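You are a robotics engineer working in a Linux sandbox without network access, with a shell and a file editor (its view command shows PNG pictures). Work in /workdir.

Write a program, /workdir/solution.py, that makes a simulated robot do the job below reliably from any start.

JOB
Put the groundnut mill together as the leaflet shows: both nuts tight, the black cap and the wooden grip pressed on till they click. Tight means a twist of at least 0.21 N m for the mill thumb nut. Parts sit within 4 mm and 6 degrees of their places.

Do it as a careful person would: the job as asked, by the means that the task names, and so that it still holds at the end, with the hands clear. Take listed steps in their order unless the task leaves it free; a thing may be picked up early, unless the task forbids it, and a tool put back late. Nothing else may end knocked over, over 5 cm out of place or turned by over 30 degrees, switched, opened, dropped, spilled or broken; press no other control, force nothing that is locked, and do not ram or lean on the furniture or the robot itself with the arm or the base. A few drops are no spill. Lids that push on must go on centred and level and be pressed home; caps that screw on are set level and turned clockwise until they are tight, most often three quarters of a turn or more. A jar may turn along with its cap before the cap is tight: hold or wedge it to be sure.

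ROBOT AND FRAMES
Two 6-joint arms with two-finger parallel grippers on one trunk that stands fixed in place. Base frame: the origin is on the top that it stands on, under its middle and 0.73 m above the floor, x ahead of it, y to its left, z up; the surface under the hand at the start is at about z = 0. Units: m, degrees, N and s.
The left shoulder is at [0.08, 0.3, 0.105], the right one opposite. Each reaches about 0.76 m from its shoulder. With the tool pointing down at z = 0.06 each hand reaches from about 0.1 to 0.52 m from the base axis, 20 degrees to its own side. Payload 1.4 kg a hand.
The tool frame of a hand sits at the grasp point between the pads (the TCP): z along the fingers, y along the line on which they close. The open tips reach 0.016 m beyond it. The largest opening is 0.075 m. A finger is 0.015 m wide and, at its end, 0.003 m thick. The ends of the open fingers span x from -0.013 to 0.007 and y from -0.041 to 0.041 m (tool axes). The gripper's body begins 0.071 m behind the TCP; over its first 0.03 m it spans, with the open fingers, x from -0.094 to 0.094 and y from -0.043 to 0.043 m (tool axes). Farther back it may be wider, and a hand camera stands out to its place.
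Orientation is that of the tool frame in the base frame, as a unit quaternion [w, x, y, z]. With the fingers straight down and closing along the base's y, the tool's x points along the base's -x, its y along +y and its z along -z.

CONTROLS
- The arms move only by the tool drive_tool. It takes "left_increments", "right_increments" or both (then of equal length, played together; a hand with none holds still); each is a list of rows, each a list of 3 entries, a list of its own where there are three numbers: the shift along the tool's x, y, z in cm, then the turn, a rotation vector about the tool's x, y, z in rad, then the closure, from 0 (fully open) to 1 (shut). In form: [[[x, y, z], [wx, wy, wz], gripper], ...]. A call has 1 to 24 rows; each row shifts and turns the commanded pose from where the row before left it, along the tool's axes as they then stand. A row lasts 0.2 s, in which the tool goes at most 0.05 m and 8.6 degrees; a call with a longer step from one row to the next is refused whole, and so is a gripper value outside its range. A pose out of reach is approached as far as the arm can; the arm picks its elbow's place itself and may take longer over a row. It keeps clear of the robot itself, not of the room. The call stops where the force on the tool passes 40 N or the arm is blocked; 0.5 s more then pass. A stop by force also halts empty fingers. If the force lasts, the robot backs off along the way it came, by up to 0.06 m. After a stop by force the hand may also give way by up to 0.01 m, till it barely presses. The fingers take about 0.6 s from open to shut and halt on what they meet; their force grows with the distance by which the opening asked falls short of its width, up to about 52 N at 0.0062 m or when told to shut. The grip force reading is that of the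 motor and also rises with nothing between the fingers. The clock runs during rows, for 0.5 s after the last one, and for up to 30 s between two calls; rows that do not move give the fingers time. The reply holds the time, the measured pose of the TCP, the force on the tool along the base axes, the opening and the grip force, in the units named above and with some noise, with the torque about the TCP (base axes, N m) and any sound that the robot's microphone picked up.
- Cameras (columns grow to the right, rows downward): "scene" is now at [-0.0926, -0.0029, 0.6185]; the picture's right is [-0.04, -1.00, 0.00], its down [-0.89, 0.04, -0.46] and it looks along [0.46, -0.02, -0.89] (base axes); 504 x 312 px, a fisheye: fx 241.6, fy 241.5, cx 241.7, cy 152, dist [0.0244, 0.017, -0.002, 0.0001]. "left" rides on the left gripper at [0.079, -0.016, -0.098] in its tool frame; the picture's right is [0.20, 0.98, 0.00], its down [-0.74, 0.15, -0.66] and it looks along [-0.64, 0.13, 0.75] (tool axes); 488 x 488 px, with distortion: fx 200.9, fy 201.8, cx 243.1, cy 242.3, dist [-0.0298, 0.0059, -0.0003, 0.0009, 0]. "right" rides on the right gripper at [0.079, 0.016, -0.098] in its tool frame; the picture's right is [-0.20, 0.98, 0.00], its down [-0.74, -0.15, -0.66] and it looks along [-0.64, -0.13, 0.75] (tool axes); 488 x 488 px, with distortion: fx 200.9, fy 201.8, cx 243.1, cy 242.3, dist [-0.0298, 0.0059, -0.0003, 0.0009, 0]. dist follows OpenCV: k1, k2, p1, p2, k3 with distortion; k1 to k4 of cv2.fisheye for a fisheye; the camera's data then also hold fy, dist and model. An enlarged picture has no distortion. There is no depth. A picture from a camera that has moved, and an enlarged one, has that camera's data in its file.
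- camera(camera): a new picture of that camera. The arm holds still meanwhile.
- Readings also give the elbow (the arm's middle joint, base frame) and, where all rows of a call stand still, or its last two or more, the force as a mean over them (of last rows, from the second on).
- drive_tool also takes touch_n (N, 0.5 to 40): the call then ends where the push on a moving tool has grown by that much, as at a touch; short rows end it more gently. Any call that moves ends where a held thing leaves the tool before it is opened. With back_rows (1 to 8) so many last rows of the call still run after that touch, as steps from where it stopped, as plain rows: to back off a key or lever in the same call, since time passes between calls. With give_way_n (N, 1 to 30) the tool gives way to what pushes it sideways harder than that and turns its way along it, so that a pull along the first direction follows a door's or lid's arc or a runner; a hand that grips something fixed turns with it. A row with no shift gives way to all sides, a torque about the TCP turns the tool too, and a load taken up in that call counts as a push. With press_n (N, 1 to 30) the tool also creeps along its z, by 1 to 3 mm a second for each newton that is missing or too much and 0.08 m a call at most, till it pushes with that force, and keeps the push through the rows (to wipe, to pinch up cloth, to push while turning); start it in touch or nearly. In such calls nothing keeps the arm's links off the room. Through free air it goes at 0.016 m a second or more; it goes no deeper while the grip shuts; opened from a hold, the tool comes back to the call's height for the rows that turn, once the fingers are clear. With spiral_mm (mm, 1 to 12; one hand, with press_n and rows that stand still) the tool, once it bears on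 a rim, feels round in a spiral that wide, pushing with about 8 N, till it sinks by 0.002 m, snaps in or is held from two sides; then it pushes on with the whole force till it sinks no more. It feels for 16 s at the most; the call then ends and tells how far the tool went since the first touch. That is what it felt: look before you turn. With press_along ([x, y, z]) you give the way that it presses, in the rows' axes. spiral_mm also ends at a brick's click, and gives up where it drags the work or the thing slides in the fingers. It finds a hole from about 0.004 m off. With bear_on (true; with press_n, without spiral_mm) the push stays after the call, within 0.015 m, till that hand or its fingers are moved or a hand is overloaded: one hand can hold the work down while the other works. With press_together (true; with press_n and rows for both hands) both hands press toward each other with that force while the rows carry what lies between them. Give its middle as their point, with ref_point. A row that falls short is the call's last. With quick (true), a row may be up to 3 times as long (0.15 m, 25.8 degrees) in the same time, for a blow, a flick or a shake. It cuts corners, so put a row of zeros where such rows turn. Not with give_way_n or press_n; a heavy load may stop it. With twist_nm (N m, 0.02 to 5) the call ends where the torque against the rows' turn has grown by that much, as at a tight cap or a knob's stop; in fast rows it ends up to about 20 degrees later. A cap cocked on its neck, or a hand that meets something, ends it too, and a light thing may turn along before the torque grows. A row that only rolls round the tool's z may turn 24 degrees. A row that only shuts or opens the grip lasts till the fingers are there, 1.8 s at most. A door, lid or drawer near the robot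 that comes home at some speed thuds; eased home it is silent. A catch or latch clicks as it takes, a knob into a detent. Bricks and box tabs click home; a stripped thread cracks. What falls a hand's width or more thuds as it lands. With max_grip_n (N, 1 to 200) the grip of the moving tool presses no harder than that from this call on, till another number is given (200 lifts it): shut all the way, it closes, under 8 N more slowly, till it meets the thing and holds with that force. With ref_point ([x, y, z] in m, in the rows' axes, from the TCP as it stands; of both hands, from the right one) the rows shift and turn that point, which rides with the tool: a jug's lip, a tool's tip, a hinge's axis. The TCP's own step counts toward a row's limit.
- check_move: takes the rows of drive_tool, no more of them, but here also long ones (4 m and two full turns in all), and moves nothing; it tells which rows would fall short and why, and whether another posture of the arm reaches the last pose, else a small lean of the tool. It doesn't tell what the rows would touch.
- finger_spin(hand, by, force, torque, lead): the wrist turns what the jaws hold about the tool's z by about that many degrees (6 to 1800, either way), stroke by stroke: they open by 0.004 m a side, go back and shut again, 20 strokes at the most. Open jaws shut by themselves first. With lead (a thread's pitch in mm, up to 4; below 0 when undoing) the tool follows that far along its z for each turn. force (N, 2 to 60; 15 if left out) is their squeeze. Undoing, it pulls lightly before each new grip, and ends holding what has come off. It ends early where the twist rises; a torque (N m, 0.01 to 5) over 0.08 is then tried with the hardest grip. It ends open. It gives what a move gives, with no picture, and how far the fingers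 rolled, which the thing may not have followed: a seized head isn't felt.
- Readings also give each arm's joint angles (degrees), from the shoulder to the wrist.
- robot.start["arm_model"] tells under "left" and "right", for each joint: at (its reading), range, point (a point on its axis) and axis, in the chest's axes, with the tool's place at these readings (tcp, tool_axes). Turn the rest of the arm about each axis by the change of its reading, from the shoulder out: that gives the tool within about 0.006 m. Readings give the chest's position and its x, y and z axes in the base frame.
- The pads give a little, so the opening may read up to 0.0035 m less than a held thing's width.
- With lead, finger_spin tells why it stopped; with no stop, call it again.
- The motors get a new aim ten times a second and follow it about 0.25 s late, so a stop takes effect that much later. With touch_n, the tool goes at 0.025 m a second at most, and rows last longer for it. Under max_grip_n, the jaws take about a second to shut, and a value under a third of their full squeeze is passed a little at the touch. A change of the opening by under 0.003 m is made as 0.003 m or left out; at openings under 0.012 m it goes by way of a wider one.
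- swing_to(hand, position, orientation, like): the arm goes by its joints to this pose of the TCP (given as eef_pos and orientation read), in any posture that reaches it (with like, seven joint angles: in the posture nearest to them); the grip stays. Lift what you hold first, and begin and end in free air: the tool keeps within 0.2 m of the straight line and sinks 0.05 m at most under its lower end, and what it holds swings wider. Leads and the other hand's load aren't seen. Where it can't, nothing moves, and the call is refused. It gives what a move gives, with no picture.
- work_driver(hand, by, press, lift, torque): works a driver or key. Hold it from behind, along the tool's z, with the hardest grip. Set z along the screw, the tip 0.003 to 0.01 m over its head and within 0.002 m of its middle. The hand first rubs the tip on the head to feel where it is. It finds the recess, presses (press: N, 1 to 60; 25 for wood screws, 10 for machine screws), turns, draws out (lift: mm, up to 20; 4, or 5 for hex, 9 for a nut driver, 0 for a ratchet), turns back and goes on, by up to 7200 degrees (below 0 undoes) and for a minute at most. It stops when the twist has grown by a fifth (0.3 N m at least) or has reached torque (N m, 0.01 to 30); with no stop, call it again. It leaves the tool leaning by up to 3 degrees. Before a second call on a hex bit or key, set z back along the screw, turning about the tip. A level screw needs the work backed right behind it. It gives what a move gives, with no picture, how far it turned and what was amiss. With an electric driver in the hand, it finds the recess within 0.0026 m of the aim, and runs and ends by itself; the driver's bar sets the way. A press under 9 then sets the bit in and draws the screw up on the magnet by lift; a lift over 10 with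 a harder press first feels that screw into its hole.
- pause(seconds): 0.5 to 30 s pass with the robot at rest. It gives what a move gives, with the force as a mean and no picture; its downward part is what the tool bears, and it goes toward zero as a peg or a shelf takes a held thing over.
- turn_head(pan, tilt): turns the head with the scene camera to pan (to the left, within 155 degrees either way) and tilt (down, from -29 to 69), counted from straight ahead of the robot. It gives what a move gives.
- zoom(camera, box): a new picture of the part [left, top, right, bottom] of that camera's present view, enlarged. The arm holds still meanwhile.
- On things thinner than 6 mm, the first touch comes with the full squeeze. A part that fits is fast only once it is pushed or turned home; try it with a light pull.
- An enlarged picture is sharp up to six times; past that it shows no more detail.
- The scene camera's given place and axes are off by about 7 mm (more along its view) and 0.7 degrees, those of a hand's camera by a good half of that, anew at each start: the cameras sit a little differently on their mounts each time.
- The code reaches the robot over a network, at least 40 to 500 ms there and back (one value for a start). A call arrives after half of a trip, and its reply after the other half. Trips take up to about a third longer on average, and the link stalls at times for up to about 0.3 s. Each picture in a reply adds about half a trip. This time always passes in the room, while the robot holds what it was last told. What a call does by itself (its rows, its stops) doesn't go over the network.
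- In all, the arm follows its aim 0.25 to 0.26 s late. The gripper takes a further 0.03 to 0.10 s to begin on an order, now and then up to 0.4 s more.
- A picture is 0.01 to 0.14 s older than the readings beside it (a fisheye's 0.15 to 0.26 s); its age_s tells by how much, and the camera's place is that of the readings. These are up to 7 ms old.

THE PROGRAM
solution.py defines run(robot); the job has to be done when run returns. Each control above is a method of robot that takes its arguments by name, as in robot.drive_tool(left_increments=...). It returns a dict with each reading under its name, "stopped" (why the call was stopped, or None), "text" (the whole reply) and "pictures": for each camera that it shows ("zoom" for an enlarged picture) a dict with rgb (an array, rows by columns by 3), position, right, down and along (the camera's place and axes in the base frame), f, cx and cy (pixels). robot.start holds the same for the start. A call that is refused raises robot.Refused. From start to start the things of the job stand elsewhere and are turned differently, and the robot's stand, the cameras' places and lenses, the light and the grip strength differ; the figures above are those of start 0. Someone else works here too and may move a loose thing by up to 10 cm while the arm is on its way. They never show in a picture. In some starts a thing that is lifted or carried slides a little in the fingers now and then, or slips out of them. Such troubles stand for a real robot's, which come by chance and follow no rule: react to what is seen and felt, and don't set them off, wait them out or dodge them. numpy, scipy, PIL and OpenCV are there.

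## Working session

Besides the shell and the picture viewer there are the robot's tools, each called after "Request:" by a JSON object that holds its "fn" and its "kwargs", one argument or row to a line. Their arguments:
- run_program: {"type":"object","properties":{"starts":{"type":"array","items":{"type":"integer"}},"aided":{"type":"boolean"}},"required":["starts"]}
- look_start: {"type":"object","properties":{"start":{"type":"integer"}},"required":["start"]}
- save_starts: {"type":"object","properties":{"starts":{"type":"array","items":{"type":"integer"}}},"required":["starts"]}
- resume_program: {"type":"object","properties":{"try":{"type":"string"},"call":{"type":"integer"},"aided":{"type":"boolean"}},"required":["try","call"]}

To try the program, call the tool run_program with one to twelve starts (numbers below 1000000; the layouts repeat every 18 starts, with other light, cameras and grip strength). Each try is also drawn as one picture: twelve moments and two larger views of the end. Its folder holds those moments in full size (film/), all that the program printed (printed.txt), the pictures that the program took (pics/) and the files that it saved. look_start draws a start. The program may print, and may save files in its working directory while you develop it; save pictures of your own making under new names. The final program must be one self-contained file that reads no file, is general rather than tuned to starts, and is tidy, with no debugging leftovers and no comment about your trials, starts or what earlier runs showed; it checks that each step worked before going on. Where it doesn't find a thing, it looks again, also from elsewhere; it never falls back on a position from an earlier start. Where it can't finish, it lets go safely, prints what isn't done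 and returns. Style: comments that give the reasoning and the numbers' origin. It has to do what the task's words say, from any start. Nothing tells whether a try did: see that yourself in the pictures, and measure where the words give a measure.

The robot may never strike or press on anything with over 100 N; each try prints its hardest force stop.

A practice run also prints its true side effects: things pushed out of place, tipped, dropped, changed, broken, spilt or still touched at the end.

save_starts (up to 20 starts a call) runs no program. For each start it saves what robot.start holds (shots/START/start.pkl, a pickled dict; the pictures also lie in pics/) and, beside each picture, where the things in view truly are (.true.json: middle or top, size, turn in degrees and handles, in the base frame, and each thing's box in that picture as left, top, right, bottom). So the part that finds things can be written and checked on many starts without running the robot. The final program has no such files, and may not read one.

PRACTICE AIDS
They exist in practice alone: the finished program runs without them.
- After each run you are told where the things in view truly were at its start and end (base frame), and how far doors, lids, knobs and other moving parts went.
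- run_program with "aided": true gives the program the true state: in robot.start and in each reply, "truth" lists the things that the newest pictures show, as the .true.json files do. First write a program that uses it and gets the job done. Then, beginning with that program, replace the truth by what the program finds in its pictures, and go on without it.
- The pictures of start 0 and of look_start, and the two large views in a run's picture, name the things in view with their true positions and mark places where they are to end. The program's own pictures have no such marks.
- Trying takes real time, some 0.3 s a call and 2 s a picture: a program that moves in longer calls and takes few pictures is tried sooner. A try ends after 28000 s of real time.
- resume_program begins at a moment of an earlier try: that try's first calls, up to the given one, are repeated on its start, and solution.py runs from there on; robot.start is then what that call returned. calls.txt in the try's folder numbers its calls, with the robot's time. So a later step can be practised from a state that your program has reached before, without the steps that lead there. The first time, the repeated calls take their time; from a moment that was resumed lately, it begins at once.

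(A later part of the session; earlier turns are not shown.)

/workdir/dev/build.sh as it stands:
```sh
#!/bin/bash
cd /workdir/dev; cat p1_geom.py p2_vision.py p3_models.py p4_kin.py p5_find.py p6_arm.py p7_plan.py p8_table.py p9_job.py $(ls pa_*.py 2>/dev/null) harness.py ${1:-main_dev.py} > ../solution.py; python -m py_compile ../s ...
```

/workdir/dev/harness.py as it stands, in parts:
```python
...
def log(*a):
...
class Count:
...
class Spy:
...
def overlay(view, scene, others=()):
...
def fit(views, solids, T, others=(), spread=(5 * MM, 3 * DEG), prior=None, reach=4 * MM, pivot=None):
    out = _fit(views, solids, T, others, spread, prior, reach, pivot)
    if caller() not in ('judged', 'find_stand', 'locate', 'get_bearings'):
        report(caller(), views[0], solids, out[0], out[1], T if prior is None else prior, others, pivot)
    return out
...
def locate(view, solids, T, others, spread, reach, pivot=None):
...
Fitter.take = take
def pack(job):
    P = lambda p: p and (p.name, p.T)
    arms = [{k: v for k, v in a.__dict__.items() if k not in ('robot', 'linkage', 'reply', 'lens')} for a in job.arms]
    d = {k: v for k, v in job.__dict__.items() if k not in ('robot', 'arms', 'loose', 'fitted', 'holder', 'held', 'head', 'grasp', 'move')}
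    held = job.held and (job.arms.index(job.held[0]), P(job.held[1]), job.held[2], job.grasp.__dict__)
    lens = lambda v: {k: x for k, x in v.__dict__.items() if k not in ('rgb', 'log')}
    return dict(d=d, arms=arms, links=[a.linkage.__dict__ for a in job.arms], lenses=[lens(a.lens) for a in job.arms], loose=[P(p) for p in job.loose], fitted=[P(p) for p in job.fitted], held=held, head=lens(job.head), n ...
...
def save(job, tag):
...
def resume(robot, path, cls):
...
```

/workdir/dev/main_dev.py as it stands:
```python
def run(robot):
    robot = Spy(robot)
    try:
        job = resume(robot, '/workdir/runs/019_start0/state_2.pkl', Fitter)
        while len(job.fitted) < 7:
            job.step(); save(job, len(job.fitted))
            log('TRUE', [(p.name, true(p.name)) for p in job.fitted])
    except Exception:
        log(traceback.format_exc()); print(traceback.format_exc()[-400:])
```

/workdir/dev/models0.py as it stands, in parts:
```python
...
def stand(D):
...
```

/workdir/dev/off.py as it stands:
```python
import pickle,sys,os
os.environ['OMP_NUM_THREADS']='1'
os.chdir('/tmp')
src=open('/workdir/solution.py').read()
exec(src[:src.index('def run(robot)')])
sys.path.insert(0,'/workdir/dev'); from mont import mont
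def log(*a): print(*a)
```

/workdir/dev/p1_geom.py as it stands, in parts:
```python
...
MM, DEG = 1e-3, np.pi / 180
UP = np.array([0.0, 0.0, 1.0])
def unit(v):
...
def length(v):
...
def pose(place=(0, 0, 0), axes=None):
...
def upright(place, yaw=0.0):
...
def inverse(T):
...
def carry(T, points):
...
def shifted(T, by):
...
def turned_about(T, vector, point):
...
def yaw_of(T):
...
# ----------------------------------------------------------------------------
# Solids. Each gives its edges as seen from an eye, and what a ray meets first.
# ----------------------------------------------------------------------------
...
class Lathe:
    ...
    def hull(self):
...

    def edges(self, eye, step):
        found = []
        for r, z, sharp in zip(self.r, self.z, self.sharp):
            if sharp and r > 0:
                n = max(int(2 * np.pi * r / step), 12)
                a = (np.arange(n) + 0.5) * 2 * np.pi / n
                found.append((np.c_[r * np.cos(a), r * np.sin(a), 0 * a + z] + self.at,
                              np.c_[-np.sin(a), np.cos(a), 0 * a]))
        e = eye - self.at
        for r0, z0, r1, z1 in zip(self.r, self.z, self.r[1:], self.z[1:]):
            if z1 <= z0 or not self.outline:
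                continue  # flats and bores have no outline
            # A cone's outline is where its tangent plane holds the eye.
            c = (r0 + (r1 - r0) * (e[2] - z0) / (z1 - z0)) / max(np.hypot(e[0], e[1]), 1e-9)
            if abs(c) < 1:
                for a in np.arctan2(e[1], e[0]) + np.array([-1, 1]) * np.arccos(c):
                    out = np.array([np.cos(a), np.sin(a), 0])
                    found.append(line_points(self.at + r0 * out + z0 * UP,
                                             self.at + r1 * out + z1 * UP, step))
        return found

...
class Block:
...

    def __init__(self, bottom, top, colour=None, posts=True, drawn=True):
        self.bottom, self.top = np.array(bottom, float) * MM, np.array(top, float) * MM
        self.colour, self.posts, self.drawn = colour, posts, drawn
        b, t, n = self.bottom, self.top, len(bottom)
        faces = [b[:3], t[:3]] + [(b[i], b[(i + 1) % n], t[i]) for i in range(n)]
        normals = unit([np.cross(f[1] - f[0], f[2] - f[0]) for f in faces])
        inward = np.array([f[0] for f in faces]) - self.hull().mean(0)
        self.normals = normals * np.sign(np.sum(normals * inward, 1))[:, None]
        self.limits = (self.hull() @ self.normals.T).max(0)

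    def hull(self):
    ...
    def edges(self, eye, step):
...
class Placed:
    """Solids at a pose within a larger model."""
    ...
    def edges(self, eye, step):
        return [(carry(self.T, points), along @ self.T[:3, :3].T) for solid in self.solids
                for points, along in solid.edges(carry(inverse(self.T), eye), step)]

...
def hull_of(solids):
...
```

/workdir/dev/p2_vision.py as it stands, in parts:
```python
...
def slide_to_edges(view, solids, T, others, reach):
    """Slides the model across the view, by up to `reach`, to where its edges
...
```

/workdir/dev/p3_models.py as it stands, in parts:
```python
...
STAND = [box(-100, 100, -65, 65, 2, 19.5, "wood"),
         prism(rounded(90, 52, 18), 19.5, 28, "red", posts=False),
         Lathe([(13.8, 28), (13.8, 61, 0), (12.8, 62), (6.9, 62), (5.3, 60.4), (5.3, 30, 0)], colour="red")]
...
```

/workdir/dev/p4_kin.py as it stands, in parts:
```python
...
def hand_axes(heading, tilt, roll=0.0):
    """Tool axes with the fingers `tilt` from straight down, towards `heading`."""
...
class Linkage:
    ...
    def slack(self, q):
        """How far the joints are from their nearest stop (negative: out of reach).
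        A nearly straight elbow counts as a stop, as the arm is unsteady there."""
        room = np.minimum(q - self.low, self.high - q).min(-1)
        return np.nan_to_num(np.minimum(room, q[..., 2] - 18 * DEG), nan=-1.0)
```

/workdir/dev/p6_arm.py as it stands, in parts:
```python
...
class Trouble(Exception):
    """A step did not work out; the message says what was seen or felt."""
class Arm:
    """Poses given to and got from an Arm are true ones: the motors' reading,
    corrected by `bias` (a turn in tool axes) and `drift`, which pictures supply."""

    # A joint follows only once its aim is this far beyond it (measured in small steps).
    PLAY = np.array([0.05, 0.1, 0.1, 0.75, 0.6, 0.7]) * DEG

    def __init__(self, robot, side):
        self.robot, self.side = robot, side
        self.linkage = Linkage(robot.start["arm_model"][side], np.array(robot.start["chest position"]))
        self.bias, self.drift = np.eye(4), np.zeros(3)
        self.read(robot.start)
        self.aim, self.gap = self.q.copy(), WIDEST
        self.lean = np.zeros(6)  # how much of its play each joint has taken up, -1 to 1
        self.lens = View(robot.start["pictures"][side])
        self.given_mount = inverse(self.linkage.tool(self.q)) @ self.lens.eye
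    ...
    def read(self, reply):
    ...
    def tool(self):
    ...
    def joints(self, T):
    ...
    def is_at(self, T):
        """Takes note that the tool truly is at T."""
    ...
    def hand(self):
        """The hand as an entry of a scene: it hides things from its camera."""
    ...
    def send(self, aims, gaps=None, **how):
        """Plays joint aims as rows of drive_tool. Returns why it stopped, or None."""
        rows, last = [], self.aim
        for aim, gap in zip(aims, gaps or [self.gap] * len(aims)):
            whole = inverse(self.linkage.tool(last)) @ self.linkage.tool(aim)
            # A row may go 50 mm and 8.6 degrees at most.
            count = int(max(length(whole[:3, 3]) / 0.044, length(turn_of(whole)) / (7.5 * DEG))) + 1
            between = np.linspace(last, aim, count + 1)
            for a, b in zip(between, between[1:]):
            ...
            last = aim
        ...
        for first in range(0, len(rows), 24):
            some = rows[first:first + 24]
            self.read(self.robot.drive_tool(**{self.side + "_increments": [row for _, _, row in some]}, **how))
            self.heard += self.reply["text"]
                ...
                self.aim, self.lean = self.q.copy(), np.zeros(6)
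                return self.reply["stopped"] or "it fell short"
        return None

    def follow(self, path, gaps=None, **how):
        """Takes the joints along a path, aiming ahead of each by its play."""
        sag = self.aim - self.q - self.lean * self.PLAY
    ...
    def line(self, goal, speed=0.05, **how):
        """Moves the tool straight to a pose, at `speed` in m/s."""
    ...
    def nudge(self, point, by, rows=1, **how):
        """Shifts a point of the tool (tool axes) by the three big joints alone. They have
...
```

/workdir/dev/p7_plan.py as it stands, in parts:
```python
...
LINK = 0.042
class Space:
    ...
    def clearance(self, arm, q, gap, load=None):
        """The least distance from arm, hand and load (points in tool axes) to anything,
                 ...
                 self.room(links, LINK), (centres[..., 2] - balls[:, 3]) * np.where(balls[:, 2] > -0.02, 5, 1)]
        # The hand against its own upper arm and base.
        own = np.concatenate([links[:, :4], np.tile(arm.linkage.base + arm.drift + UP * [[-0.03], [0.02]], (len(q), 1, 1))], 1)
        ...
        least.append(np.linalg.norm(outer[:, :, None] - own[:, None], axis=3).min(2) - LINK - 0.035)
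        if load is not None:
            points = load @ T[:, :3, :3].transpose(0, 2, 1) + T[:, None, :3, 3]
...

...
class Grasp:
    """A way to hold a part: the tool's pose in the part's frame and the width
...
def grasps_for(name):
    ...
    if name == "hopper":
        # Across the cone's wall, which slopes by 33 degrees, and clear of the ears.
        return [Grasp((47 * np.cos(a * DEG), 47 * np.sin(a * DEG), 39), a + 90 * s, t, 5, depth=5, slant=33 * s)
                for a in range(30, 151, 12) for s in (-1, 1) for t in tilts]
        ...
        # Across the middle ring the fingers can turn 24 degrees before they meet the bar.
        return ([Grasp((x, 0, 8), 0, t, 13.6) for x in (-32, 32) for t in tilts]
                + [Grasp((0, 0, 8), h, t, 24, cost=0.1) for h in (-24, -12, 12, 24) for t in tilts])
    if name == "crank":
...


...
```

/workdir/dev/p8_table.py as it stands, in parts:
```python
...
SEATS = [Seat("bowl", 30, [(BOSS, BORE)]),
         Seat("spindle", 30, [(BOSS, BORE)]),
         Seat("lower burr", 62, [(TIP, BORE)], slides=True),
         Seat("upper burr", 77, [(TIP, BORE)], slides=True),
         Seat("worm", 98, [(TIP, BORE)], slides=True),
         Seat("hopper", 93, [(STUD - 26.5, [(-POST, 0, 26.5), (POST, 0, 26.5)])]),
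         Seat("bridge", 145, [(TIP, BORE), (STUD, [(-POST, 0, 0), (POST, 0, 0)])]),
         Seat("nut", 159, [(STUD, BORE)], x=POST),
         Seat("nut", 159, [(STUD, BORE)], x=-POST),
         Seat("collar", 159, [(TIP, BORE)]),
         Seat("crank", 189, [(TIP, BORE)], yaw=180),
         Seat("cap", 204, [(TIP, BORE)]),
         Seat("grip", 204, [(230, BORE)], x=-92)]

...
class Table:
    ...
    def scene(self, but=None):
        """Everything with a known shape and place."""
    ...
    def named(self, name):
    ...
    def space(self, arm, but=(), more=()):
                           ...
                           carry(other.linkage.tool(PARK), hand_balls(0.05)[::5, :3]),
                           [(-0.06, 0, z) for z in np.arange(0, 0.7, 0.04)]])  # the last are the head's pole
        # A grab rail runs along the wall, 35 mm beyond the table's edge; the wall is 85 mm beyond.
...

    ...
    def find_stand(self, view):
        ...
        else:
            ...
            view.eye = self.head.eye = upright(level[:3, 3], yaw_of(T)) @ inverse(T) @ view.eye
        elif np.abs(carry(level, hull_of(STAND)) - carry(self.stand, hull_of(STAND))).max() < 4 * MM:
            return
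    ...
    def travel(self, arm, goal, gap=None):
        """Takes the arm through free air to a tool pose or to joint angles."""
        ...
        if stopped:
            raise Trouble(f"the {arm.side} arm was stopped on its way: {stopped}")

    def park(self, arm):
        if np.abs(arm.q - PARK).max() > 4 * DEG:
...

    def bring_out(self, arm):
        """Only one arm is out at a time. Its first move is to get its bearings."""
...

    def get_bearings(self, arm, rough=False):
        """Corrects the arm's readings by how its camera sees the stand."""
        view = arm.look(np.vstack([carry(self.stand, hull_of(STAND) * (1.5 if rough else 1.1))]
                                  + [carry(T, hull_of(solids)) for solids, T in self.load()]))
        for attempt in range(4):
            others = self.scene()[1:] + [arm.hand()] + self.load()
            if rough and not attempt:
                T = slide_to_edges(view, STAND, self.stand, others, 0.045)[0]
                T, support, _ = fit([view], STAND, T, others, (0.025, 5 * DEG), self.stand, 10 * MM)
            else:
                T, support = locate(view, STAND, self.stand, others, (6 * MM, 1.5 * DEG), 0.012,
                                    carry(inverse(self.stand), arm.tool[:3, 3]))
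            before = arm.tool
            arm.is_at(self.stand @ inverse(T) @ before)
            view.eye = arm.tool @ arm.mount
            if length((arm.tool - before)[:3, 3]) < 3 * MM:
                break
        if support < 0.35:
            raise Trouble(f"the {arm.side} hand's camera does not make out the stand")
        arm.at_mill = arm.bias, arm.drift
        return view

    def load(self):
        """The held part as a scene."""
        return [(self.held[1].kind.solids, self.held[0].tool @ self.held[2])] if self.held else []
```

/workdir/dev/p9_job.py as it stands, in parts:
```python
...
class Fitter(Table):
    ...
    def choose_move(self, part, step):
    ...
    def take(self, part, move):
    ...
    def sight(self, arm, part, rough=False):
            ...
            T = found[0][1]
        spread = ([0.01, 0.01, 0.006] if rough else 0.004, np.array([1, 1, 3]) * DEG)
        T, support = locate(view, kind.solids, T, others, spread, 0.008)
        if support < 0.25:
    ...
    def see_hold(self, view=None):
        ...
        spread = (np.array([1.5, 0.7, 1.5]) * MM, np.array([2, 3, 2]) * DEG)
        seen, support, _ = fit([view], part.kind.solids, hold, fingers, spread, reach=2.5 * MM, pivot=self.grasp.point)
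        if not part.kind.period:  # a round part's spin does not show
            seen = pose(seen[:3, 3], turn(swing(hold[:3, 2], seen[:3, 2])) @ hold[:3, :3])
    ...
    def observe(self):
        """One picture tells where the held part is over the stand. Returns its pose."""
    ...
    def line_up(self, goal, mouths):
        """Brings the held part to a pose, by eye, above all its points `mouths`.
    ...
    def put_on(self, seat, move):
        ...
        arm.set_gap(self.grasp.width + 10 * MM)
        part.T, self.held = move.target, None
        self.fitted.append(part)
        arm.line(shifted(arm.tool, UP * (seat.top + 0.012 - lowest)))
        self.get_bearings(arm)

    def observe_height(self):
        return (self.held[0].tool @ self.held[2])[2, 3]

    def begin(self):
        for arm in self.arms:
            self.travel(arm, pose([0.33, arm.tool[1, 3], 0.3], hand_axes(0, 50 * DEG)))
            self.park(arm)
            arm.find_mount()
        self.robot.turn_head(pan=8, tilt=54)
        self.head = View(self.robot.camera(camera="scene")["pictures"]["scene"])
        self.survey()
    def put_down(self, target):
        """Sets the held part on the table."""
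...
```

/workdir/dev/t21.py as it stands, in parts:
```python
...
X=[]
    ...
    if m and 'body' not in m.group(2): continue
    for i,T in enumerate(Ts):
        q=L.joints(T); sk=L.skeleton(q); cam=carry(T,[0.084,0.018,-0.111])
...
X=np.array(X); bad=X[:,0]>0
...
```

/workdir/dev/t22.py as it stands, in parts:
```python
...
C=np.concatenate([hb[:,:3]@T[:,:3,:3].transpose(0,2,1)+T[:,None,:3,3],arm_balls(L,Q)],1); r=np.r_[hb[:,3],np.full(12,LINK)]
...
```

```bash
cd /workdir/dev; sed -i "s/    for i,T in enumerate(Ts):/    for i,T in enumerate(Ts):\n        if bad and (i>bad[0] or bad[0]==0): continue/" t21.py; python t22.py; python - <<'E'
exec(open('/workdir/dev/t22.py').read().split('for px')[0])
d=(np.linalg.norm(C[...,:2]-[0,0],axis=2)-r).min(1)*1e3
i=np.argsort(d+1e3*bad)[:8]; print(np.c_[d[i],X[i,1:]].round().astype(int))
E
```

```text
2424 88 1 501
-0.06 max bad [75.] good lost 38
-0.03 max bad [45.] good lost 33
-0.01 max bad [25.] good lost 27
0 max bad [15.] good lost 25
0.01 max bad [5.] good lost 20
0.02 max bad [-5.] good lost 16
0.04 max bad [-25.] good lost 5
[[  15  132  187  207   91  100  113   45  -14   22   82    9   80    8 -102  125   57  -42  242]
 [ 195  135  133  160   49   82  108   64    0    0  218 -120   15  149 -171  126  247  -87  181]
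 [ 192  137  124  151   49   84  110   64    0    0  212 -127   15  143 -178  126  241  -94  181]
 [ 190  139  116  141   49   86  113   63    0    0  205 -135   15  136 -186  126  234 -102  181]
 [ 189  141  107  131   49   88  115   63    0    0  199 -142   15  130 -194  126  228 -109  181]
 [ 187  144   98  122   49   90  117   63    0    0  192 -150   15  123 -201  126  221 -117  181]
 [ 187  146   89  112   49   92  119   63    0    0  185 -157   15  116 -209  126  214 -124  181]
 [ 187  148   80  103   49   95  121   63    0    0  179 -165   15  110 -216  126  208 -132  181]
 [ 187  150   70   94   49   97  123   64    0    0  172 -172   15  103 -224  126  201 -139  181]
 [ 201  116  189  239   49   66   87   69    0    0  271  -60   15  202 -111  126  300  -27  181]]
2424 88 1 501
[[ -13  118  251  290   81   86   84   80   37  -70   41   29  150  157  -42  183  106    1  307]
 [ -11  113  200  252   95  101   85   67    0    0   30   29  220   25 -108  253   37  -42  377]
 [ -10  116  189  237   95  105   88   68    0    0   32    9  220   26 -128  253   39  -62  377]
 [ -10  120  177  223   95  109   91   69    0    0   34  -11  220   28 -147  253   40  -81  377]
 [  -8  118  183  230   95  107   89   69    0    0   33   -1  220   27 -138  253   39  -72  377]
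 [  -7  115  195  245   95  103   86   68    0    0   31   19  220   26 -118  253   38  -52  377]
 [  -5  120  245  281   81   88   86   80   37  -71   42   19  150  158  -52  183  106   -9  307]
 [  -4  121  171  216   95  111   92   70    0    0   35  -21  220   29 -157  253   41  -91  377]]
```

```bash
cd /workdir/dev; python - <<'E'
s=open('p4_kin.py').read()
s=s.replace('''        A nearly straight elbow counts as a stop, as the arm is unsteady there."""
        room = np.minimum(q - self.low, self.high - q).min(-1)
''','''        A nearly straight elbow counts as a stop, as the arm is unsteady there; so does the
        fold of elbow and wrist at which check_move has the hand meet the upper arm."""
        room = np.minimum(np.minimum(q - self.low, self.high - q).min(-1), 160 * DEG - q[..., 2] - 0.42 * q[..., 3])
''')
open('p4_kin.py','w').write(s)

s=open('p7_plan.py').read()
a=s.index('        # The hand against its own upper arm'); b=s.index('        if load is not None:')
s=s[:a]+'''        # The hand against its own upper arm and base; check_move stops the camera 90 and 118 mm from them.
        own = np.concatenate([links[:, :4], np.tile(arm.linkage.base + arm.drift + UP * [[-0.03], [0.02]], (len(q), 1, 1))], 1)
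        apart = np.linalg.norm(centres[:, [0, 1, -10, -8, -2, -1], None] - own[:, None], axis=3)
        least += [apart[:, :4].min(2) - LINK - 0.035, apart[:, 4:, :4].min(2) - 0.083, apart[:, 4:, 4:].min(2) - 0.11]
'''+s[b:]
s=s.replace('''        # Across the cone's wall, which slopes by 33 degrees, and clear of the ears.
        return [Grasp((47 * np.cos(a * DEG), 47 * np.sin(a * DEG), 39), a + 90 * s, t, 5, depth=5, slant=33 * s)''',
'''        # Across the wall, clear of the ears. The pads settle midway between the cone's slope and the upright rim.
        return [Grasp((48.5 * np.cos(a * DEG), 48.5 * np.sin(a * DEG), 40), a + 90 * s, t, 9, depth=5, slant=17 * s)''')
s=s.replace('''        return ([Grasp((x, 0, 8), 0, t, 13.6) for x in (-32, 32) for t in tilts]
                + [Grasp((0, 0, 8), h, t, 24, cost=0.1) for h in (-24, -12, 12, 24) for t in tilts])''',
'''        # Held by its far half, its near end would hide everything from the camera.
        return ([Grasp((-28, 0, 8), 0, t, 13.6, cost=0.15) for t in tilts]
                + [Grasp((0, 0, 8), h, t, 24, cost=0.01 * (24 - abs(h))) for h in (-24, -16, 16, 24) for t in tilts])''')
open('p7_plan.py','w').write(s)

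s=open('p6_arm.py').read()
s=s.replace('''            some = rows[first:first + 24]
''','''            some, sag = rows[first:first + 24], self.aim - self.q
''')
s=s.replace('''                return self.reply["stopped"] or "it fell short"
''','''                return self.reply["stopped"] or "it fell short"
            if "out of reach" in self.reply["text"]:
                self.aim = self.q + sag
                return "it was out of reach"
''')
open('p6_arm.py','w').write(s)

s=open('p8_table.py').read()
s=s.replace("[(-0.06, 0, z) for z in np.arange(0, 0.7, 0.04)]","[(-0.025, 0, z) for z in np.arange(0, 0.7, 0.04)]")
a=s.index('    def get_bearings'); b=s.index('    def load(self)')
s=s[:a]+'''    def get_bearings(self, arm, rough=False):
        """Corrects the arm's readings by how its camera sees the stand and the parts that sit firmly on it."""
        view = arm.look(np.vstack([carry(self.stand, hull_of(STAND) * (1.5 if rough else 1.1))]
                                  + [carry(T, hull_of(solids)) for solids, T in self.load()]))
        firm = [p for p in self.fitted if p.name in ("bowl", "hopper", "bridge")]
        mill = STAND + [Placed(p.kind.solids, inverse(self.stand) @ p.T) for p in firm]
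        for attempt in range(4):
            others = [(p.kind.solids, p.T) for p in self.fitted + self.loose if p not in firm]
            others += [arm.hand()] + self.load()
            if rough and not attempt:
                T = slide_to_edges(view, mill, self.stand, others, 0.045)[0]
                T, support, _ = fit([view], mill, T, others, (0.025, 5 * DEG), self.stand, 10 * MM)
            else:
                T, support = locate(view, mill, self.stand, others, (6 * MM, 1.5 * DEG), 0.012,
                                    carry(inverse(self.stand), arm.tool[:3, 3]))
            before = arm.tool
            arm.is_at(self.stand @ inverse(T) @ before)
            view.eye = arm.tool @ arm.mount
            if length((arm.tool - before)[:3, 3]) < 3 * MM:
                break
        if support < 0.3:
            raise Trouble(f"the {arm.side} hand's camera does not make out the stand")
        arm.at_mill = arm.bias, arm.drift
        return view

'''+s[b:]
open('p8_table.py','w').write(s)

s=open('p2_vision.py').read()
s=s.replace('''    found = []
    for solid in solids:
        step = spacing * length(solid.hull().mean(0) - local_eye) / view.focal[0]
        found += solid.edges(local_eye, step)
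''','''    found = [edge for solid in solids for edge in solid.edges(local_eye, spacing / view.focal[0])]
''')
open('p2_vision.py','w').write(s)
s=open('p1_geom.py').read()
s=s.replace('''    def edges(self, eye, step):
        found = []
        for r, z, sharp''','''    def edges(self, eye, spacing):
        found, step = [], spacing * length(self.at + self.z.mean() * UP - eye)
        for r, z, sharp''')
s=s.replace('''    def edges(self, eye, step):
        if not self.drawn:
            return []
        b, t, n = self.bottom, self.top, len(self.top)
''','''    def edges(self, eye, spacing):
        b, t, n, step = self.bottom, self.top, len(self.top), spacing * length(self.hull().mean(0) - eye)
''')
s=s.replace("colour=None, posts=True, drawn=True)","colour=None, posts=True)").replace("self.colour, self.posts, self.drawn = colour, posts, drawn","self.colour, self.posts = colour, posts")
s=s.replace('''    def edges(self, eye, step):
        return [(carry(self.T''','''    def edges(self, eye, spacing):
        return [(carry(self.T''').replace("solid.edges(carry(inverse(self.T), eye), step)","solid.edges(carry(inverse(self.T), eye), spacing)")
s=s.replace("# Solids. Each gives its edges as seen from an eye, and what a ray meets first.","# Solids. Each gives what a ray meets first, and points on its edges as seen\n# from an eye, `spacing` radians apart.")
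open('p1_geom.py','w').write(s)

s=open('p9_job.py').read()
s=s.replace('''        spread = ([0.01, 0.01, 0.006] if rough else 0.004, np.array([1, 1, 3]) * DEG)
''','''        lean = 1.0 if kind.size > 0.025 else 0.2  # a small part shows too little of its tilt
        spread = ([0.01, 0.01, 0.006] if rough else 0.004, np.array([lean, lean, 3]) * DEG)
''')
a=s.index('        seen, support, _ = fit([view], part.kind.solids, hold, fingers'); b=s.index('        if not part.kind.period:  # a round')
s=s[:a]+'''        solids, pivot = part.kind.solids, self.grasp.point
        seen, support, _ = fit([view], solids, hold, fingers, spread, reach=2.5 * MM, pivot=pivot)
        if support < 0.45:  # it has slid between the pads, or turned on them
            turns = [(0, a, 0) for a in (0, -6, 6, -12, 12, -20, 20, -30, 30)]
            turns += [a * hold[:3, :3] @ unit(np.cross(pivot, UP)) for a in (-16, -8, 8, 16) if part.name == "hopper"]
            starts = sorted((slide_to_edges(view, solids, turned_about(hold, np.multiply(by, DEG), carry(hold, pivot)),
                                            fingers, 0.012) for by in turns), key=lambda start: -start[1])
            for start, _ in starts[:3]:
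                other = fit([view], solids, start, fingers, (np.array([8, 1, 8]) * MM, np.array([5, 20, 5]) * DEG),
                            hold, 3 * MM, pivot)
                if other[1] > support + 0.08:
                    seen, support, _ = other
'''+s[b:]
s=s.replace('''        part.T, self.held = move.target, None
        self.fitted.append(part)
        arm.line(shifted(arm.tool, UP * (seat.top + 0.012 - lowest)))
        self.get_bearings(arm)
''','''        part.T, self.held = move.target, None
        arm.line(shifted(arm.tool, UP * (seat.top + 0.012 - lowest)))
        self.inspect(arm, part, seat, lowest)
        self.fitted.append(part)

    def inspect(self, arm, part, seat, highest):
        """Measures where a part has come to rest, from its seat up to `highest`."""
        view = self.get_bearings(arm)
        others = self.scene(but=part) + [arm.hand()]
        level = upright([*part.T[:2, 3], seat.height], yaw_of(part.T))
        fits = [fit([view], part.kind.solids, shifted(level, rise * UP), others, ([2 * MM, 2 * MM, 4 * MM], 1 * DEG),
                    reach=3 * MM, pivot=np.zeros(3)) for rise in np.arange(0, highest - seat.height + 0.012, 0.006)]
        part.T, support, _ = max(fits, key=lambda f: f[1] + 0.03 * (f is fits[0]))
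        log('  INSPECT', part.name, 'sup %.2f' % support, (part.T[:3, 3] - level[:3, 3]) / MM, part.T[:2, 2] / DEG)
''')
open('p9_job.py','w').write(s)
s=open('harness.py').read()
s=s.replace("('judged', 'find_stand', 'locate', 'get_bearings')","('judged', 'find_stand', 'locate', 'get_bearings', 'inspect')")
s=s.replace("def pack(job):",'''_inspect = Fitter.inspect
def inspect(s, arm, part, *a):
    n = Count.n
    try: return _inspect(s, arm, part, *a)
    finally: cv2.imwrite(f'f{Count.n:04d}_inspect.jpg', overlay(Count.view, [(part.kind.solids, part.T)], s.scene(but=part))[..., ::-1])
Fitter.inspect = inspect
_look = Arm.look
def look(s, *a):
    Count.view = _look(s, *a); return Count.view
Arm.look = look
_send = Arm.send
def send(s, *a, **k):
    out = _send(s, *a, **k); log('   sag', (s.aim - s.q) / DEG); return out
Arm.send = send
def pack(job):''')
open('harness.py','w').write(s)
E
sed -i 's/  drive|get_bearings|see_hold|travel/  drive|get_bearings|see_hold|travel|   sag/' lg
sed -i 's#runs/019_start0/state_2.pkl#runs/020_start0/state_5.pkl#' main_dev.py; sed -i 's/^        while len(job.fitted) < 7:/        for a in job.arms: a.aim = a.q + np.clip(a.aim - a.q, -0.02, 0.02)\n        while len(job.fitted) < 7:/' main_dev.py; ./build.sh
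```

```text
(no output)
```

Request:
{"fn": "resume_program", "kwargs": {
  "try": "020_start0",
  "call": 201,
  "aided": true
}}

```text
start 0: the program ran to its end; ended at 408 s after 91 calls; force stops 0; side effects: none; picture: runs/022_start0/film.png
truly, at the start (base frame, m): paste bowl middle [0.405, 0.283, 0.017], turned -98.0 degrees; mill spindle middle [0.418, -0.19, 0.1], turned -92.0 degrees; lower burr middle [0.153, -0.037, 0.008], turned 146.0 degrees; upper burr middle [0.243, -0.178, 0.011], turned -37.0 degrees; feed worm middle [0.384, -0.265, 0.017], turned 147.0 degrees; mill hopper middle [0.219, 0.271, 0.026], turned -176.0 degrees; bridge bar middle [0.127, 0.089, 0.007], turned 143.0 degrees; spacer collar middle [0.243, -0.285, 0.015], turned 36.0 degrees; mill crank middle [0.477, 0.083, 0.021], turned 99.0 degrees; mill thumb nut middle [0.346, -0.145, 0.01], turned -18.0 degrees; mill thumb nut middle [0.45, -0.318, 0.01], turned 32.0 degrees; spindle cap middle [0.256, -0.098, 0.01], turned -14.0 degrees; crank grip middle [0.603, -0.266, 0.014], turned -25.0 degrees; little burner cap middle [0.425, -0.385, 0.008], turned -90.0 degrees; spindle holder middle [0.418, -0.19, 0.023], turned -92.0 degrees; burner crown middle [0.425, -0.48, 0.011], turned -90.0 degrees
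truly, at the end (base frame, m): paste bowl middle [0.356, 0.021, 0.047], turned -138.0 degrees; mill spindle middle [0.355, 0.02, 0.124], turned -60.0 degrees; lower burr middle [0.355, 0.019, 0.07], turned 117.0 degrees; upper burr middle [0.355, 0.02, 0.088], turned -6.0 degrees; feed worm middle [0.355, 0.02, 0.115], turned 108.0 degrees; mill hopper middle [0.355, 0.019, 0.12], turned 90.0 degrees; bridge bar middle [0.356, 0.02, 0.153], turned 90.0 degrees; spacer collar middle [0.243, -0.285, 0.015], turned 36.0 degrees; mill crank middle [0.477, 0.083, 0.021], turned 99.0 degrees; mill thumb nut middle [0.346, -0.145, 0.01], turned -18.0 degrees; mill thumb nut middle [0.45, -0.318, 0.01], turned 32.0 degrees; spindle cap middle [0.256, -0.098, 0.01], turned -14.0 degrees; crank grip middle [0.603, -0.266, 0.014], turned -25.0 degrees; mill stand middle [0.356, 0.02, 0.089], turned -90.0 degrees; spindle holder middle [0.418, -0.19, 0.023], turned -92.0 degrees; leaflet middle [0.634, 0.094, 0.133], turned -88.0 degrees
6 231; bridge: the bridge is not where it was
7 292;
```

```bash
cd /workdir/dev; ./lg 022 0 999 "  drive|get_bearings|travel|   sag|see_lean|^\[[0-9]*\] TRUE" | cut -c1-150;  grep "   sag" ../runs/022_start0/log.txt | sed 's/.*sag//' | tr -d '[]' | awk '{for(i=1;i<=6;i++){if($i>M[i])M[i]=$i; if($i<m[i])m[i]=$i}}END{for(i=1;i<=6;i++)print m[i],M[i]}'; ./pic 022 400 4 f0*inspect f0*_see_hold_bridge
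```

```text
[201] === TAKE hopper right merit 0.83 at [216.82 270.99 26.14] head 136 tilt 42 -> head 42 tilt 42 pt [36.04 32.45 40. ] twist 0
[204] sight hopper sup 0.32 d [ 1. -3.07 -1.35] r [-0.96 0.4 -2.06]
[207] sight hopper sup 0.31 d [ 0.78 -2.72 -0.18] r [-1.8 0.74 1.15]
[209] sight hopper sup 0.28 d [-1.75 -4.5 -0.28] r [-1.24 -0.36 -0.04]
[214] see_hold hopper sup 0.32 d [ 3.7 -0.11 -0.81] r [-2.23 -0.5 -2.19]
[214] see_hold hopper sup 0.47 d [ 2.68 -1.79 -4.21] r [-4.31 3.01 -3.99]
[214] see_hold hopper sup 0.33 d [0.74 0.02 1.78] r [1.21 1.25 1.38]
[214] see_hold hopper sup 0.31 d [ 7.29 -2.72 8.82] r [ 2.39 -0.56 -5.62]
[217] see_hold hopper sup 0.54 d [-0.21 -0.82 0.67] r [-0.1 0.11 0.04]
[217] OBS hopper origin-stand [ 3.39 1.84 230.28] lean [0.49 1.37] yaw 92.3 mid [360.37 24.03 256.52] TRUE [359, 23, 260] yaw 91 tilt 1
[219] see_hold hopper sup 0.51 d [ 0.11 -0.51 0.46] r [ 0.02 -0.04 -0.11]
[219] OBS hopper origin-stand [ 0.69 -4.59 156.19] lean [0.17 0.24] yaw 90.2 mid [357.52 17.08 182.44] TRUE [356, 16, 185] yaw 89 tilt 1
[224] see_hold hopper sup 0.50 d [ 0.2 -0.34 0.04] r [-0.11 -0.12 -0.16]
[224] OBS hopper origin-stand [ 0.94 0.37 155.43] lean [-0.17 -0.15] yaw 90.3 mid [357.61 21.87 181.68] TRUE [356, 21, 184] yaw 89 tilt 1
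[226] see_hold hopper sup 0.50 d [-0.06 -0. 0.02] r [-0.01 0.02 0.03]
[226] OBS hopper origin-stand [ 0.76 0.3 148.23] lean [0.2 0.84] yaw 90.0 mid [357.6 22.25 174.47] TRUE [356, 21, 177] yaw 88 tilt 0
[226] SUNK 3.3
[228] see_hold hopper sup 0.29 d [ 0.83 0.42 -0.15] r [-1.41 1.59 0.08]
[228] see_hold hopper sup 0.50 d [1.58 1.87 0.8 ] r [-1.5 3.72 0.1 ]
[228] see_hold hopper sup 0.34 d [1.97 1.27 1.9 ] r [-2.09 4.95 -0.07]
[228] see_hold hopper sup 0.33 d [-1.31 -0.31 -6.77] r [-3.01 4.7 3.69]
[228] OBS hopper origin-stand [-2.68 -3.23 89.82] lean [3.79 2.05] yaw 92.2 mid [355.82 19.27 115.99] TRUE [355, 19, 122] yaw 90 tilt 1
[228] LOWERED -5.2
[231] INSPECT hopper sup 0.64 [-0.19 -1.14 2.51] [ 0.52 -0.39]
[231] #### saved 6
[231] === TAKE bridge right merit 0.57 at [127. 88.9 6.99] head 119 tilt 28 -> head 66 tilt 28 pt [0. 0. 8.] twist -15
[233] TROUBLE the bridge is not where it was
[243] === TAKE bridge right merit 0.64 at [126.82 88.76 7. ] head 143 tilt 34 -> head 90 tilt 34 pt [-28. 0. 8.] twist -15
[247] sight bridge sup 0.33 d [ 10. -10.48 6.88] r [ 0.82 -3.04 -0.88]
[250] sight bridge sup 0.34 d [ 3.11 -2.69 2.35] r [ 0.52 -0.87 -0.39]
[252] sight bridge sup 0.29 d [ 2.52 -0.68 -1.88] r [-1.14 1.55 0.2 ]
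[259] see_hold bridge sup 0.26 d [-0.1 -1.78 2.81] r [-0.37 0.31 1.04]
[259] see_hold bridge sup 0.59 d [ 5.8 -0.46 -3.7 ] r [-0.73 -0.84 0.41]
[259] see_hold bridge sup 0.59 d [ 5.8 -0.46 -3.7 ] r [-0.73 -0.84 0.41]
[259] see_hold bridge sup 0.33 d [ 4.52 -0.89 -5.31] r [ 0.05 -3.68 0.42]
[262] see_hold bridge sup 0.64 d [ 0.29 -0.04 -0.28] r [-0.32 0.09 0.55]
[262] OBS bridge origin-stand [ 4.42 -3.27 222.57] lean [3.34 0.44] yaw 73.6 mid [364.92 17.79 229.56] TRUE [359, 19, 225] yaw 74 tilt 2
[267] see_hold bridge sup 0.67 d [-0.1 -0.01 0.15] r [-0.01 -0.05 -0.03]
[267] OBS bridge origin-stand [ 1.94 -0.35 218.13] lean [-0.42 -0.05] yaw 74.7 mid [361.98 20.65 225.13] TRUE [357, 21, 221] yaw 75 tilt 1
[271] see_hold bridge sup 0.68 d [-0.06 -0. 0.1 ] r [-0.09 -0.06 0.09]
[271] OBS bridge origin-stand [ 0.24 0.77 220.15] lean [-0.88 -0.09] yaw 75.0 mid [360.22 21.77 227.15] TRUE [355, 22, 223] yaw 75 tilt 2
[273] see_hold bridge sup 0.65 d [ 0.08 0.02 -0.14] r [ 0.16 0.05 -0.07]
[273] OBS bridge origin-stand [ 0.01 0.21 213.71] lean [-0.34 0.73] yaw 74.9 mid [360.06 21.3 220.71] TRUE [355, 21, 217] yaw 75 tilt 1
[273] SUNK 3.3
[275] see_hold bridge sup 0.62 d [ 0.1 -0.12 -0.24] r [-0.06 -0.03 0.42]
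[275] OBS bridge origin-stand [ -3.9 -1.86 183.9 ] lean [ 1.92 -0.75] yaw 89.7 mid [356.42 19.06 190.9 ] TRUE [350, 20, 186] yaw 90 tilt 1
[280] see_hold bridge sup 0.64 d [0.04 0.22 0.14] r [ 0.18 -0.21 -0.33]
[280] OBS bridge origin-stand [ 1.61 -1.2 179.43] lean [-0.67 0.37] yaw 90.1 mid [361.62 19.85 186.43] TRUE [356, 21, 182] yaw 90 tilt 2
[285] see_hold bridge sup 0.60 d [ 0.08 -0.21 0.19] r [0.06 0.19 0.33]
[285] OBS bridge origin-stand [ 0.44 0.99 182.27] lean [0.12 0.33] yaw 89.2 mid [360.55 22.04 189.27] TRUE [355, 23, 185] yaw 90 tilt 1
[287] see_hold bridge sup 0.59 d [-0.02 0.06 -0.35] r [-0.1 -0.54 0.13]
[287] OBS bridge origin-stand [ 0.13 -1.98 171.36] lean [1.83 0.78] yaw 89.1 mid [360.44 19.12 178.36] TRUE [355, 21, 174] yaw 89 tilt 1
[287] SUNK 6.6
[289] see_hold bridge sup 0.55 d [-0.11 0.16 0.34] r [-0.56 -0.73 0.18]
[289] OBS bridge origin-stand [ 0.66 -1.75 150.53] lean [ 0.03 -0.23] yaw 89.4 mid [360.76 19.23 157.53] TRUE [356, 21, 153] yaw 90 tilt 1
[289] LOWERED 3.5
[292] INSPECT bridge sup 0.66 [ 0.68 -1.53 5.97] [0.49 0.2 ]
[292] #### saved 7
-0.12 9.15
-3.15 0.73
-1.67 2.48
-3.99 1.79
-7.87 0.29
-2.83 0.23
12
```

View /tmp/m.png

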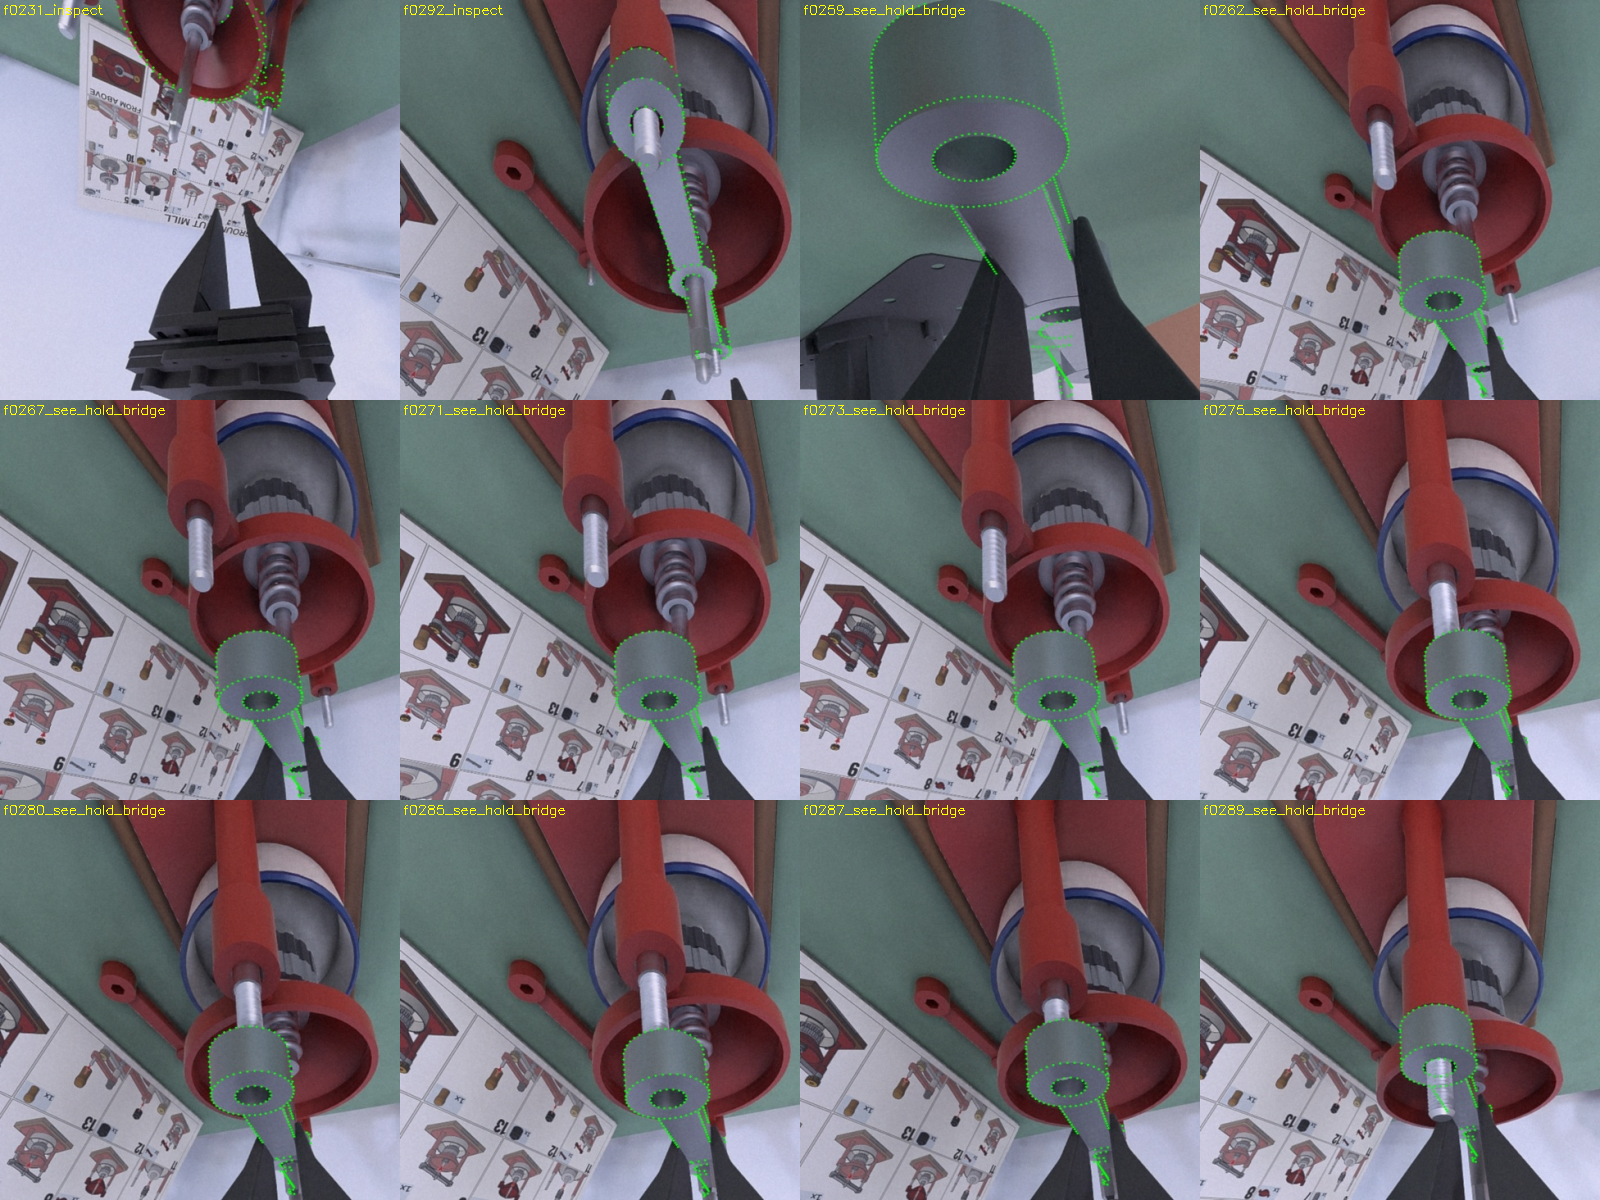

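```bash
cd /workdir/dev; python - <<'E'
s=open('p8_table.py').read()
s=s.replace('''            raise Trouble(f"the {arm.side} arm was stopped on its way: {stopped}")
''','''            raise Trouble(f"the {arm.side} arm was stopped on its way: {stopped}")
        arm.aim = arm.q + np.clip(arm.aim - arm.q, -arm.SAG, arm.SAG)
''')
a=s.index('    def bring_out'); b=s.index('    def get_bearings')
s=s[:a]+'''    def vantage(self, arm, room):
        """Goes to a place, `room` clear of things, from which the hand's camera sees the whole mill."""
        heading = np.arctan2(*(self.stand[:2, 3] - arm.linkage.base[:2])[::-1])
        back = np.array([np.cos(heading), np.sin(heading), 0])
        views = np.array([pose(self.stand[:3, 3] - d * back + z * UP, hand_axes(heading, t * DEG))
                          for d in (0.07, 0.11, 0.15, 0.2, 0.25) for z, t in ((0.26, 32), (0.22, 25), (0.17, 18))])
        q = arm.joints(views)
        free = np.minimum(self.space(arm).clearance(arm, np.nan_to_num(q), max(arm.gap, 0.04)), room)
        self.travel(arm, views[np.argmax(np.where(arm.linkage.slack(q) > 4 * DEG, free, -1))])

    def bring_out(self, arm):
        """Only one arm is out at a time. Its first move is to get its bearings."""
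        self.park(self.arms[arm is self.arms[0]])
        if arm.at_mill is None:
            self.vantage(arm, 0.04)
            self.get_bearings(arm, rough=True)
        arm.bias, arm.drift = arm.at_mill

'''+s[b:]
s=s.replace("carry(self.stand, hull_of(STAND))).max() < 4 * MM","carry(self.stand, hull_of(STAND))).max() < 8 * MM")
for a,b in (('"hopper", 93','"hopper", 94'),('"bridge", 145','"bridge", 146'),('"nut", 159','"nut", 160'),('"collar", 159','"collar", 160'),('"crank", 189','"crank", 190'),('"cap", 204','"cap", 205'),('"grip", 204, [(230','"grip", 205, [(231')): s=s.replace(a,b)
open('p8_table.py','w').write(s)
s=open('p6_arm.py').read()
s=s.replace('''0.6, 0.7]) * DEG
''','''0.6, 0.7]) * DEG
    SAG = np.array([0.4, 1, 1, 2, 1.2, 1.2]) * DEG  # in free air no joint trails its aim by more
''')
open('p6_arm.py','w').write(s)
s=open('p9_job.py').read()
a=s.index('        self.inspect(arm, part, seat, lowest)'); b=s.index('    def observe_height')
s=s[:a]+'''        self.fitted.append(part)
        self.vantage(arm, 0.02)
        self.fitted.pop()
        self.inspect(arm, part, seat, lowest)
        self.fitted.append(part)

    def inspect(self, arm, part, seat, highest):
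        """Measures how far above its seat a part has come to rest, up to `highest`."""
        view = self.get_bearings(arm)
        others = self.scene(but=part) + [arm.hand()]
        fits = [fit([view], part.kind.solids, shifted(part.T, rise * UP), others, ([2 * MM, 2 * MM, 4 * MM], 1 * DEG),
                    reach=3 * MM, pivot=np.zeros(3)) for rise in np.arange(0, highest - seat.height + 0.012, 0.006)]
        T, support, _ = max(fits, key=lambda f: f[1] + 0.03 * (f is fits[0]))
        log('  INSPECT', part.name, 'sup %.2f' % support, (T[:3, 3] - part.T[:3, 3]) / MM, T[:2, 2] / DEG)

'''+s[b:]
open('p9_job.py','w').write(s)
E
./build.sh; cat > t23.py <<'E'
exec(open('/workdir/dev/off.py').read())
class R: start=pickle.load(open('/workdir/shots/0/start.pkl','rb'))
arms=[Arm(R,'left'),Arm(R,'right')]
H=np.arange(-180,180,5)
for sx,sy in ((.355,.02),(.425,.02),(.39,.12),(.425,.12),(.355,.27),(.425,.27)):
    for d in (.072,-.072):
        line=f'{sx} {sy+d:.2f} '
        for a in arms:
            line+=a.side[0]+': '
            for t in (0,5,10,15,20,25,30,35):
                ok=np.all([a.linkage.slack(a.joints(np.array([pose((sx,sy+d,z),hand_axes(h*DEG,t*DEG)) for h in H])))>2*DEG for z in (0.172,0.185)],0)
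                line+=f'{t}:{ok.sum()*5:3d} '
        print(line)
E
python t23.py
```

```text
0.355 0.09 l: 0:  0 5:  0 10: 50 15:115 20:135 25:145 30:145 35:145 r: 0:  0 5:  0 10:  0 15:  0 20:  0 25:  0 30: 60 35: 95 
0.355 -0.05 l: 0:  0 5:  0 10:  0 15:  0 20:  0 25: 85 30:105 35:125 r: 0:  0 5:  0 10:  0 15: 95 20:125 25:135 30:135 35:145 
0.425 0.09 l: 0:  0 5:  0 10:  0 15:  0 20: 95 25:115 30:125 35:135 r: 0:  0 5:  0 10:  0 15:  0 20:  0 25:  0 30:  0 35:  0 
0.425 -0.05 l: 0:  0 5:  0 10:  0 15:  0 20:  0 25:  0 30:  0 35: 70 r: 0:  0 5:  0 10:  0 15:  0 20: 65 25:105 30:115 35:125 
0.39 0.19 l: 0:  0 5:  0 10: 80 15:125 20:140 25:145 30:150 35:150 r: 0:  0 5:  0 10:  0 15:  0 20:  0 25:  0 30:  0 35:  0 
0.39 0.05 l: 0:  0 5:  0 10:  0 15: 30 20:100 25:120 30:130 35:140 r: 0:  0 5:  0 10:  0 15:  0 20:  0 25:  5 30: 85 35:105 
0.425 0.19 l: 0:  0 5:  0 10:  0 15:100 20:125 25:135 30:140 35:145 r: 0:  0 5:  0 10:  0 15:  0 20:  0 25:  0 30:  0 35:  0 
0.425 0.05 l: 0:  0 5:  0 10:  0 15:  0 20: 60 25:100 30:115 35:125 r: 0:  0 5:  0 10:  0 15:  0 20:  0 25:  0 30: 15 35: 75 
0.355 0.34 l: 0:  0 5:  0 10:130 15:140 20:150 25:150 30:150 35:150 r: 0:  0 5:  0 10:  0 15:  0 20:  0 25:  0 30:  0 35:  0 
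0.355 0.20 l: 0:  0 5:  0 10:120 15:140 20:145 25:150 30:150 35:150 r: 0:  0 5:  0 10:  0 15:  0 20:  0 25:  0 30:  0 35:  0 
0.425 0.34 l: 0:  0 5:  0 10: 15 15:110 20:130 25:140 30:145 35:145 r: 0:  0 5:  0 10:  0 15:  0 20:  0 25:  0 30:  0 35:  0 
0.425 0.20 l: 0:  0 5:  0 10:  0 15:100 20:125 25:135 30:145 35:145 r: 0:  0 5:  0 10:  0 15:  0 20:  0 25:  0 30:  0 35:  0 
```

```bash
cd /workdir/dev; cat > main_x.py <<'E'
def run(robot):
    robot = Spy(robot)
    try:
        job = resume(robot, '/workdir/runs/022_start0/state_7.pkl', Fitter)
        S0 = pickle.load(open('/workdir/runs/020_start0/state_5.pkl', 'rb'))['d']['stand']
        job.stand = S0
        for p, s in zip(job.fitted, SEATS): p.T = S0 @ s.place
        for a in job.arms: a.at_mill = None
        seat = SEATS[7]
        part = job.named('nut')[0]
        while True:
            move = job.choose_move(part, 7)
            job.take(part, move)
            if move.seat: break
            job.put_down(move.target)
        arm, part, hold = job.held
        arm.bias, arm.drift = arm.at_mill
        at = lambda z: shifted(move.target, UP * (z - seat.height))
        job.travel(arm, at(seat.top + 0.015) @ inverse(hold)); job.observe()
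        job.line_up(at(seat.top + 0.003), np.zeros((1, 3)))
        save(job, 'nut')
        for k in range(4):
            arm.nudge(job.held[2][:3, 3], -5 * MM * UP, 2); job.observe()
        save(job, 'nut2')
    except Exception:
        log(traceback.format_exc()); print(traceback.format_exc()[-400:])
E
./build.sh main_x.py
```

```text
(no output)
```

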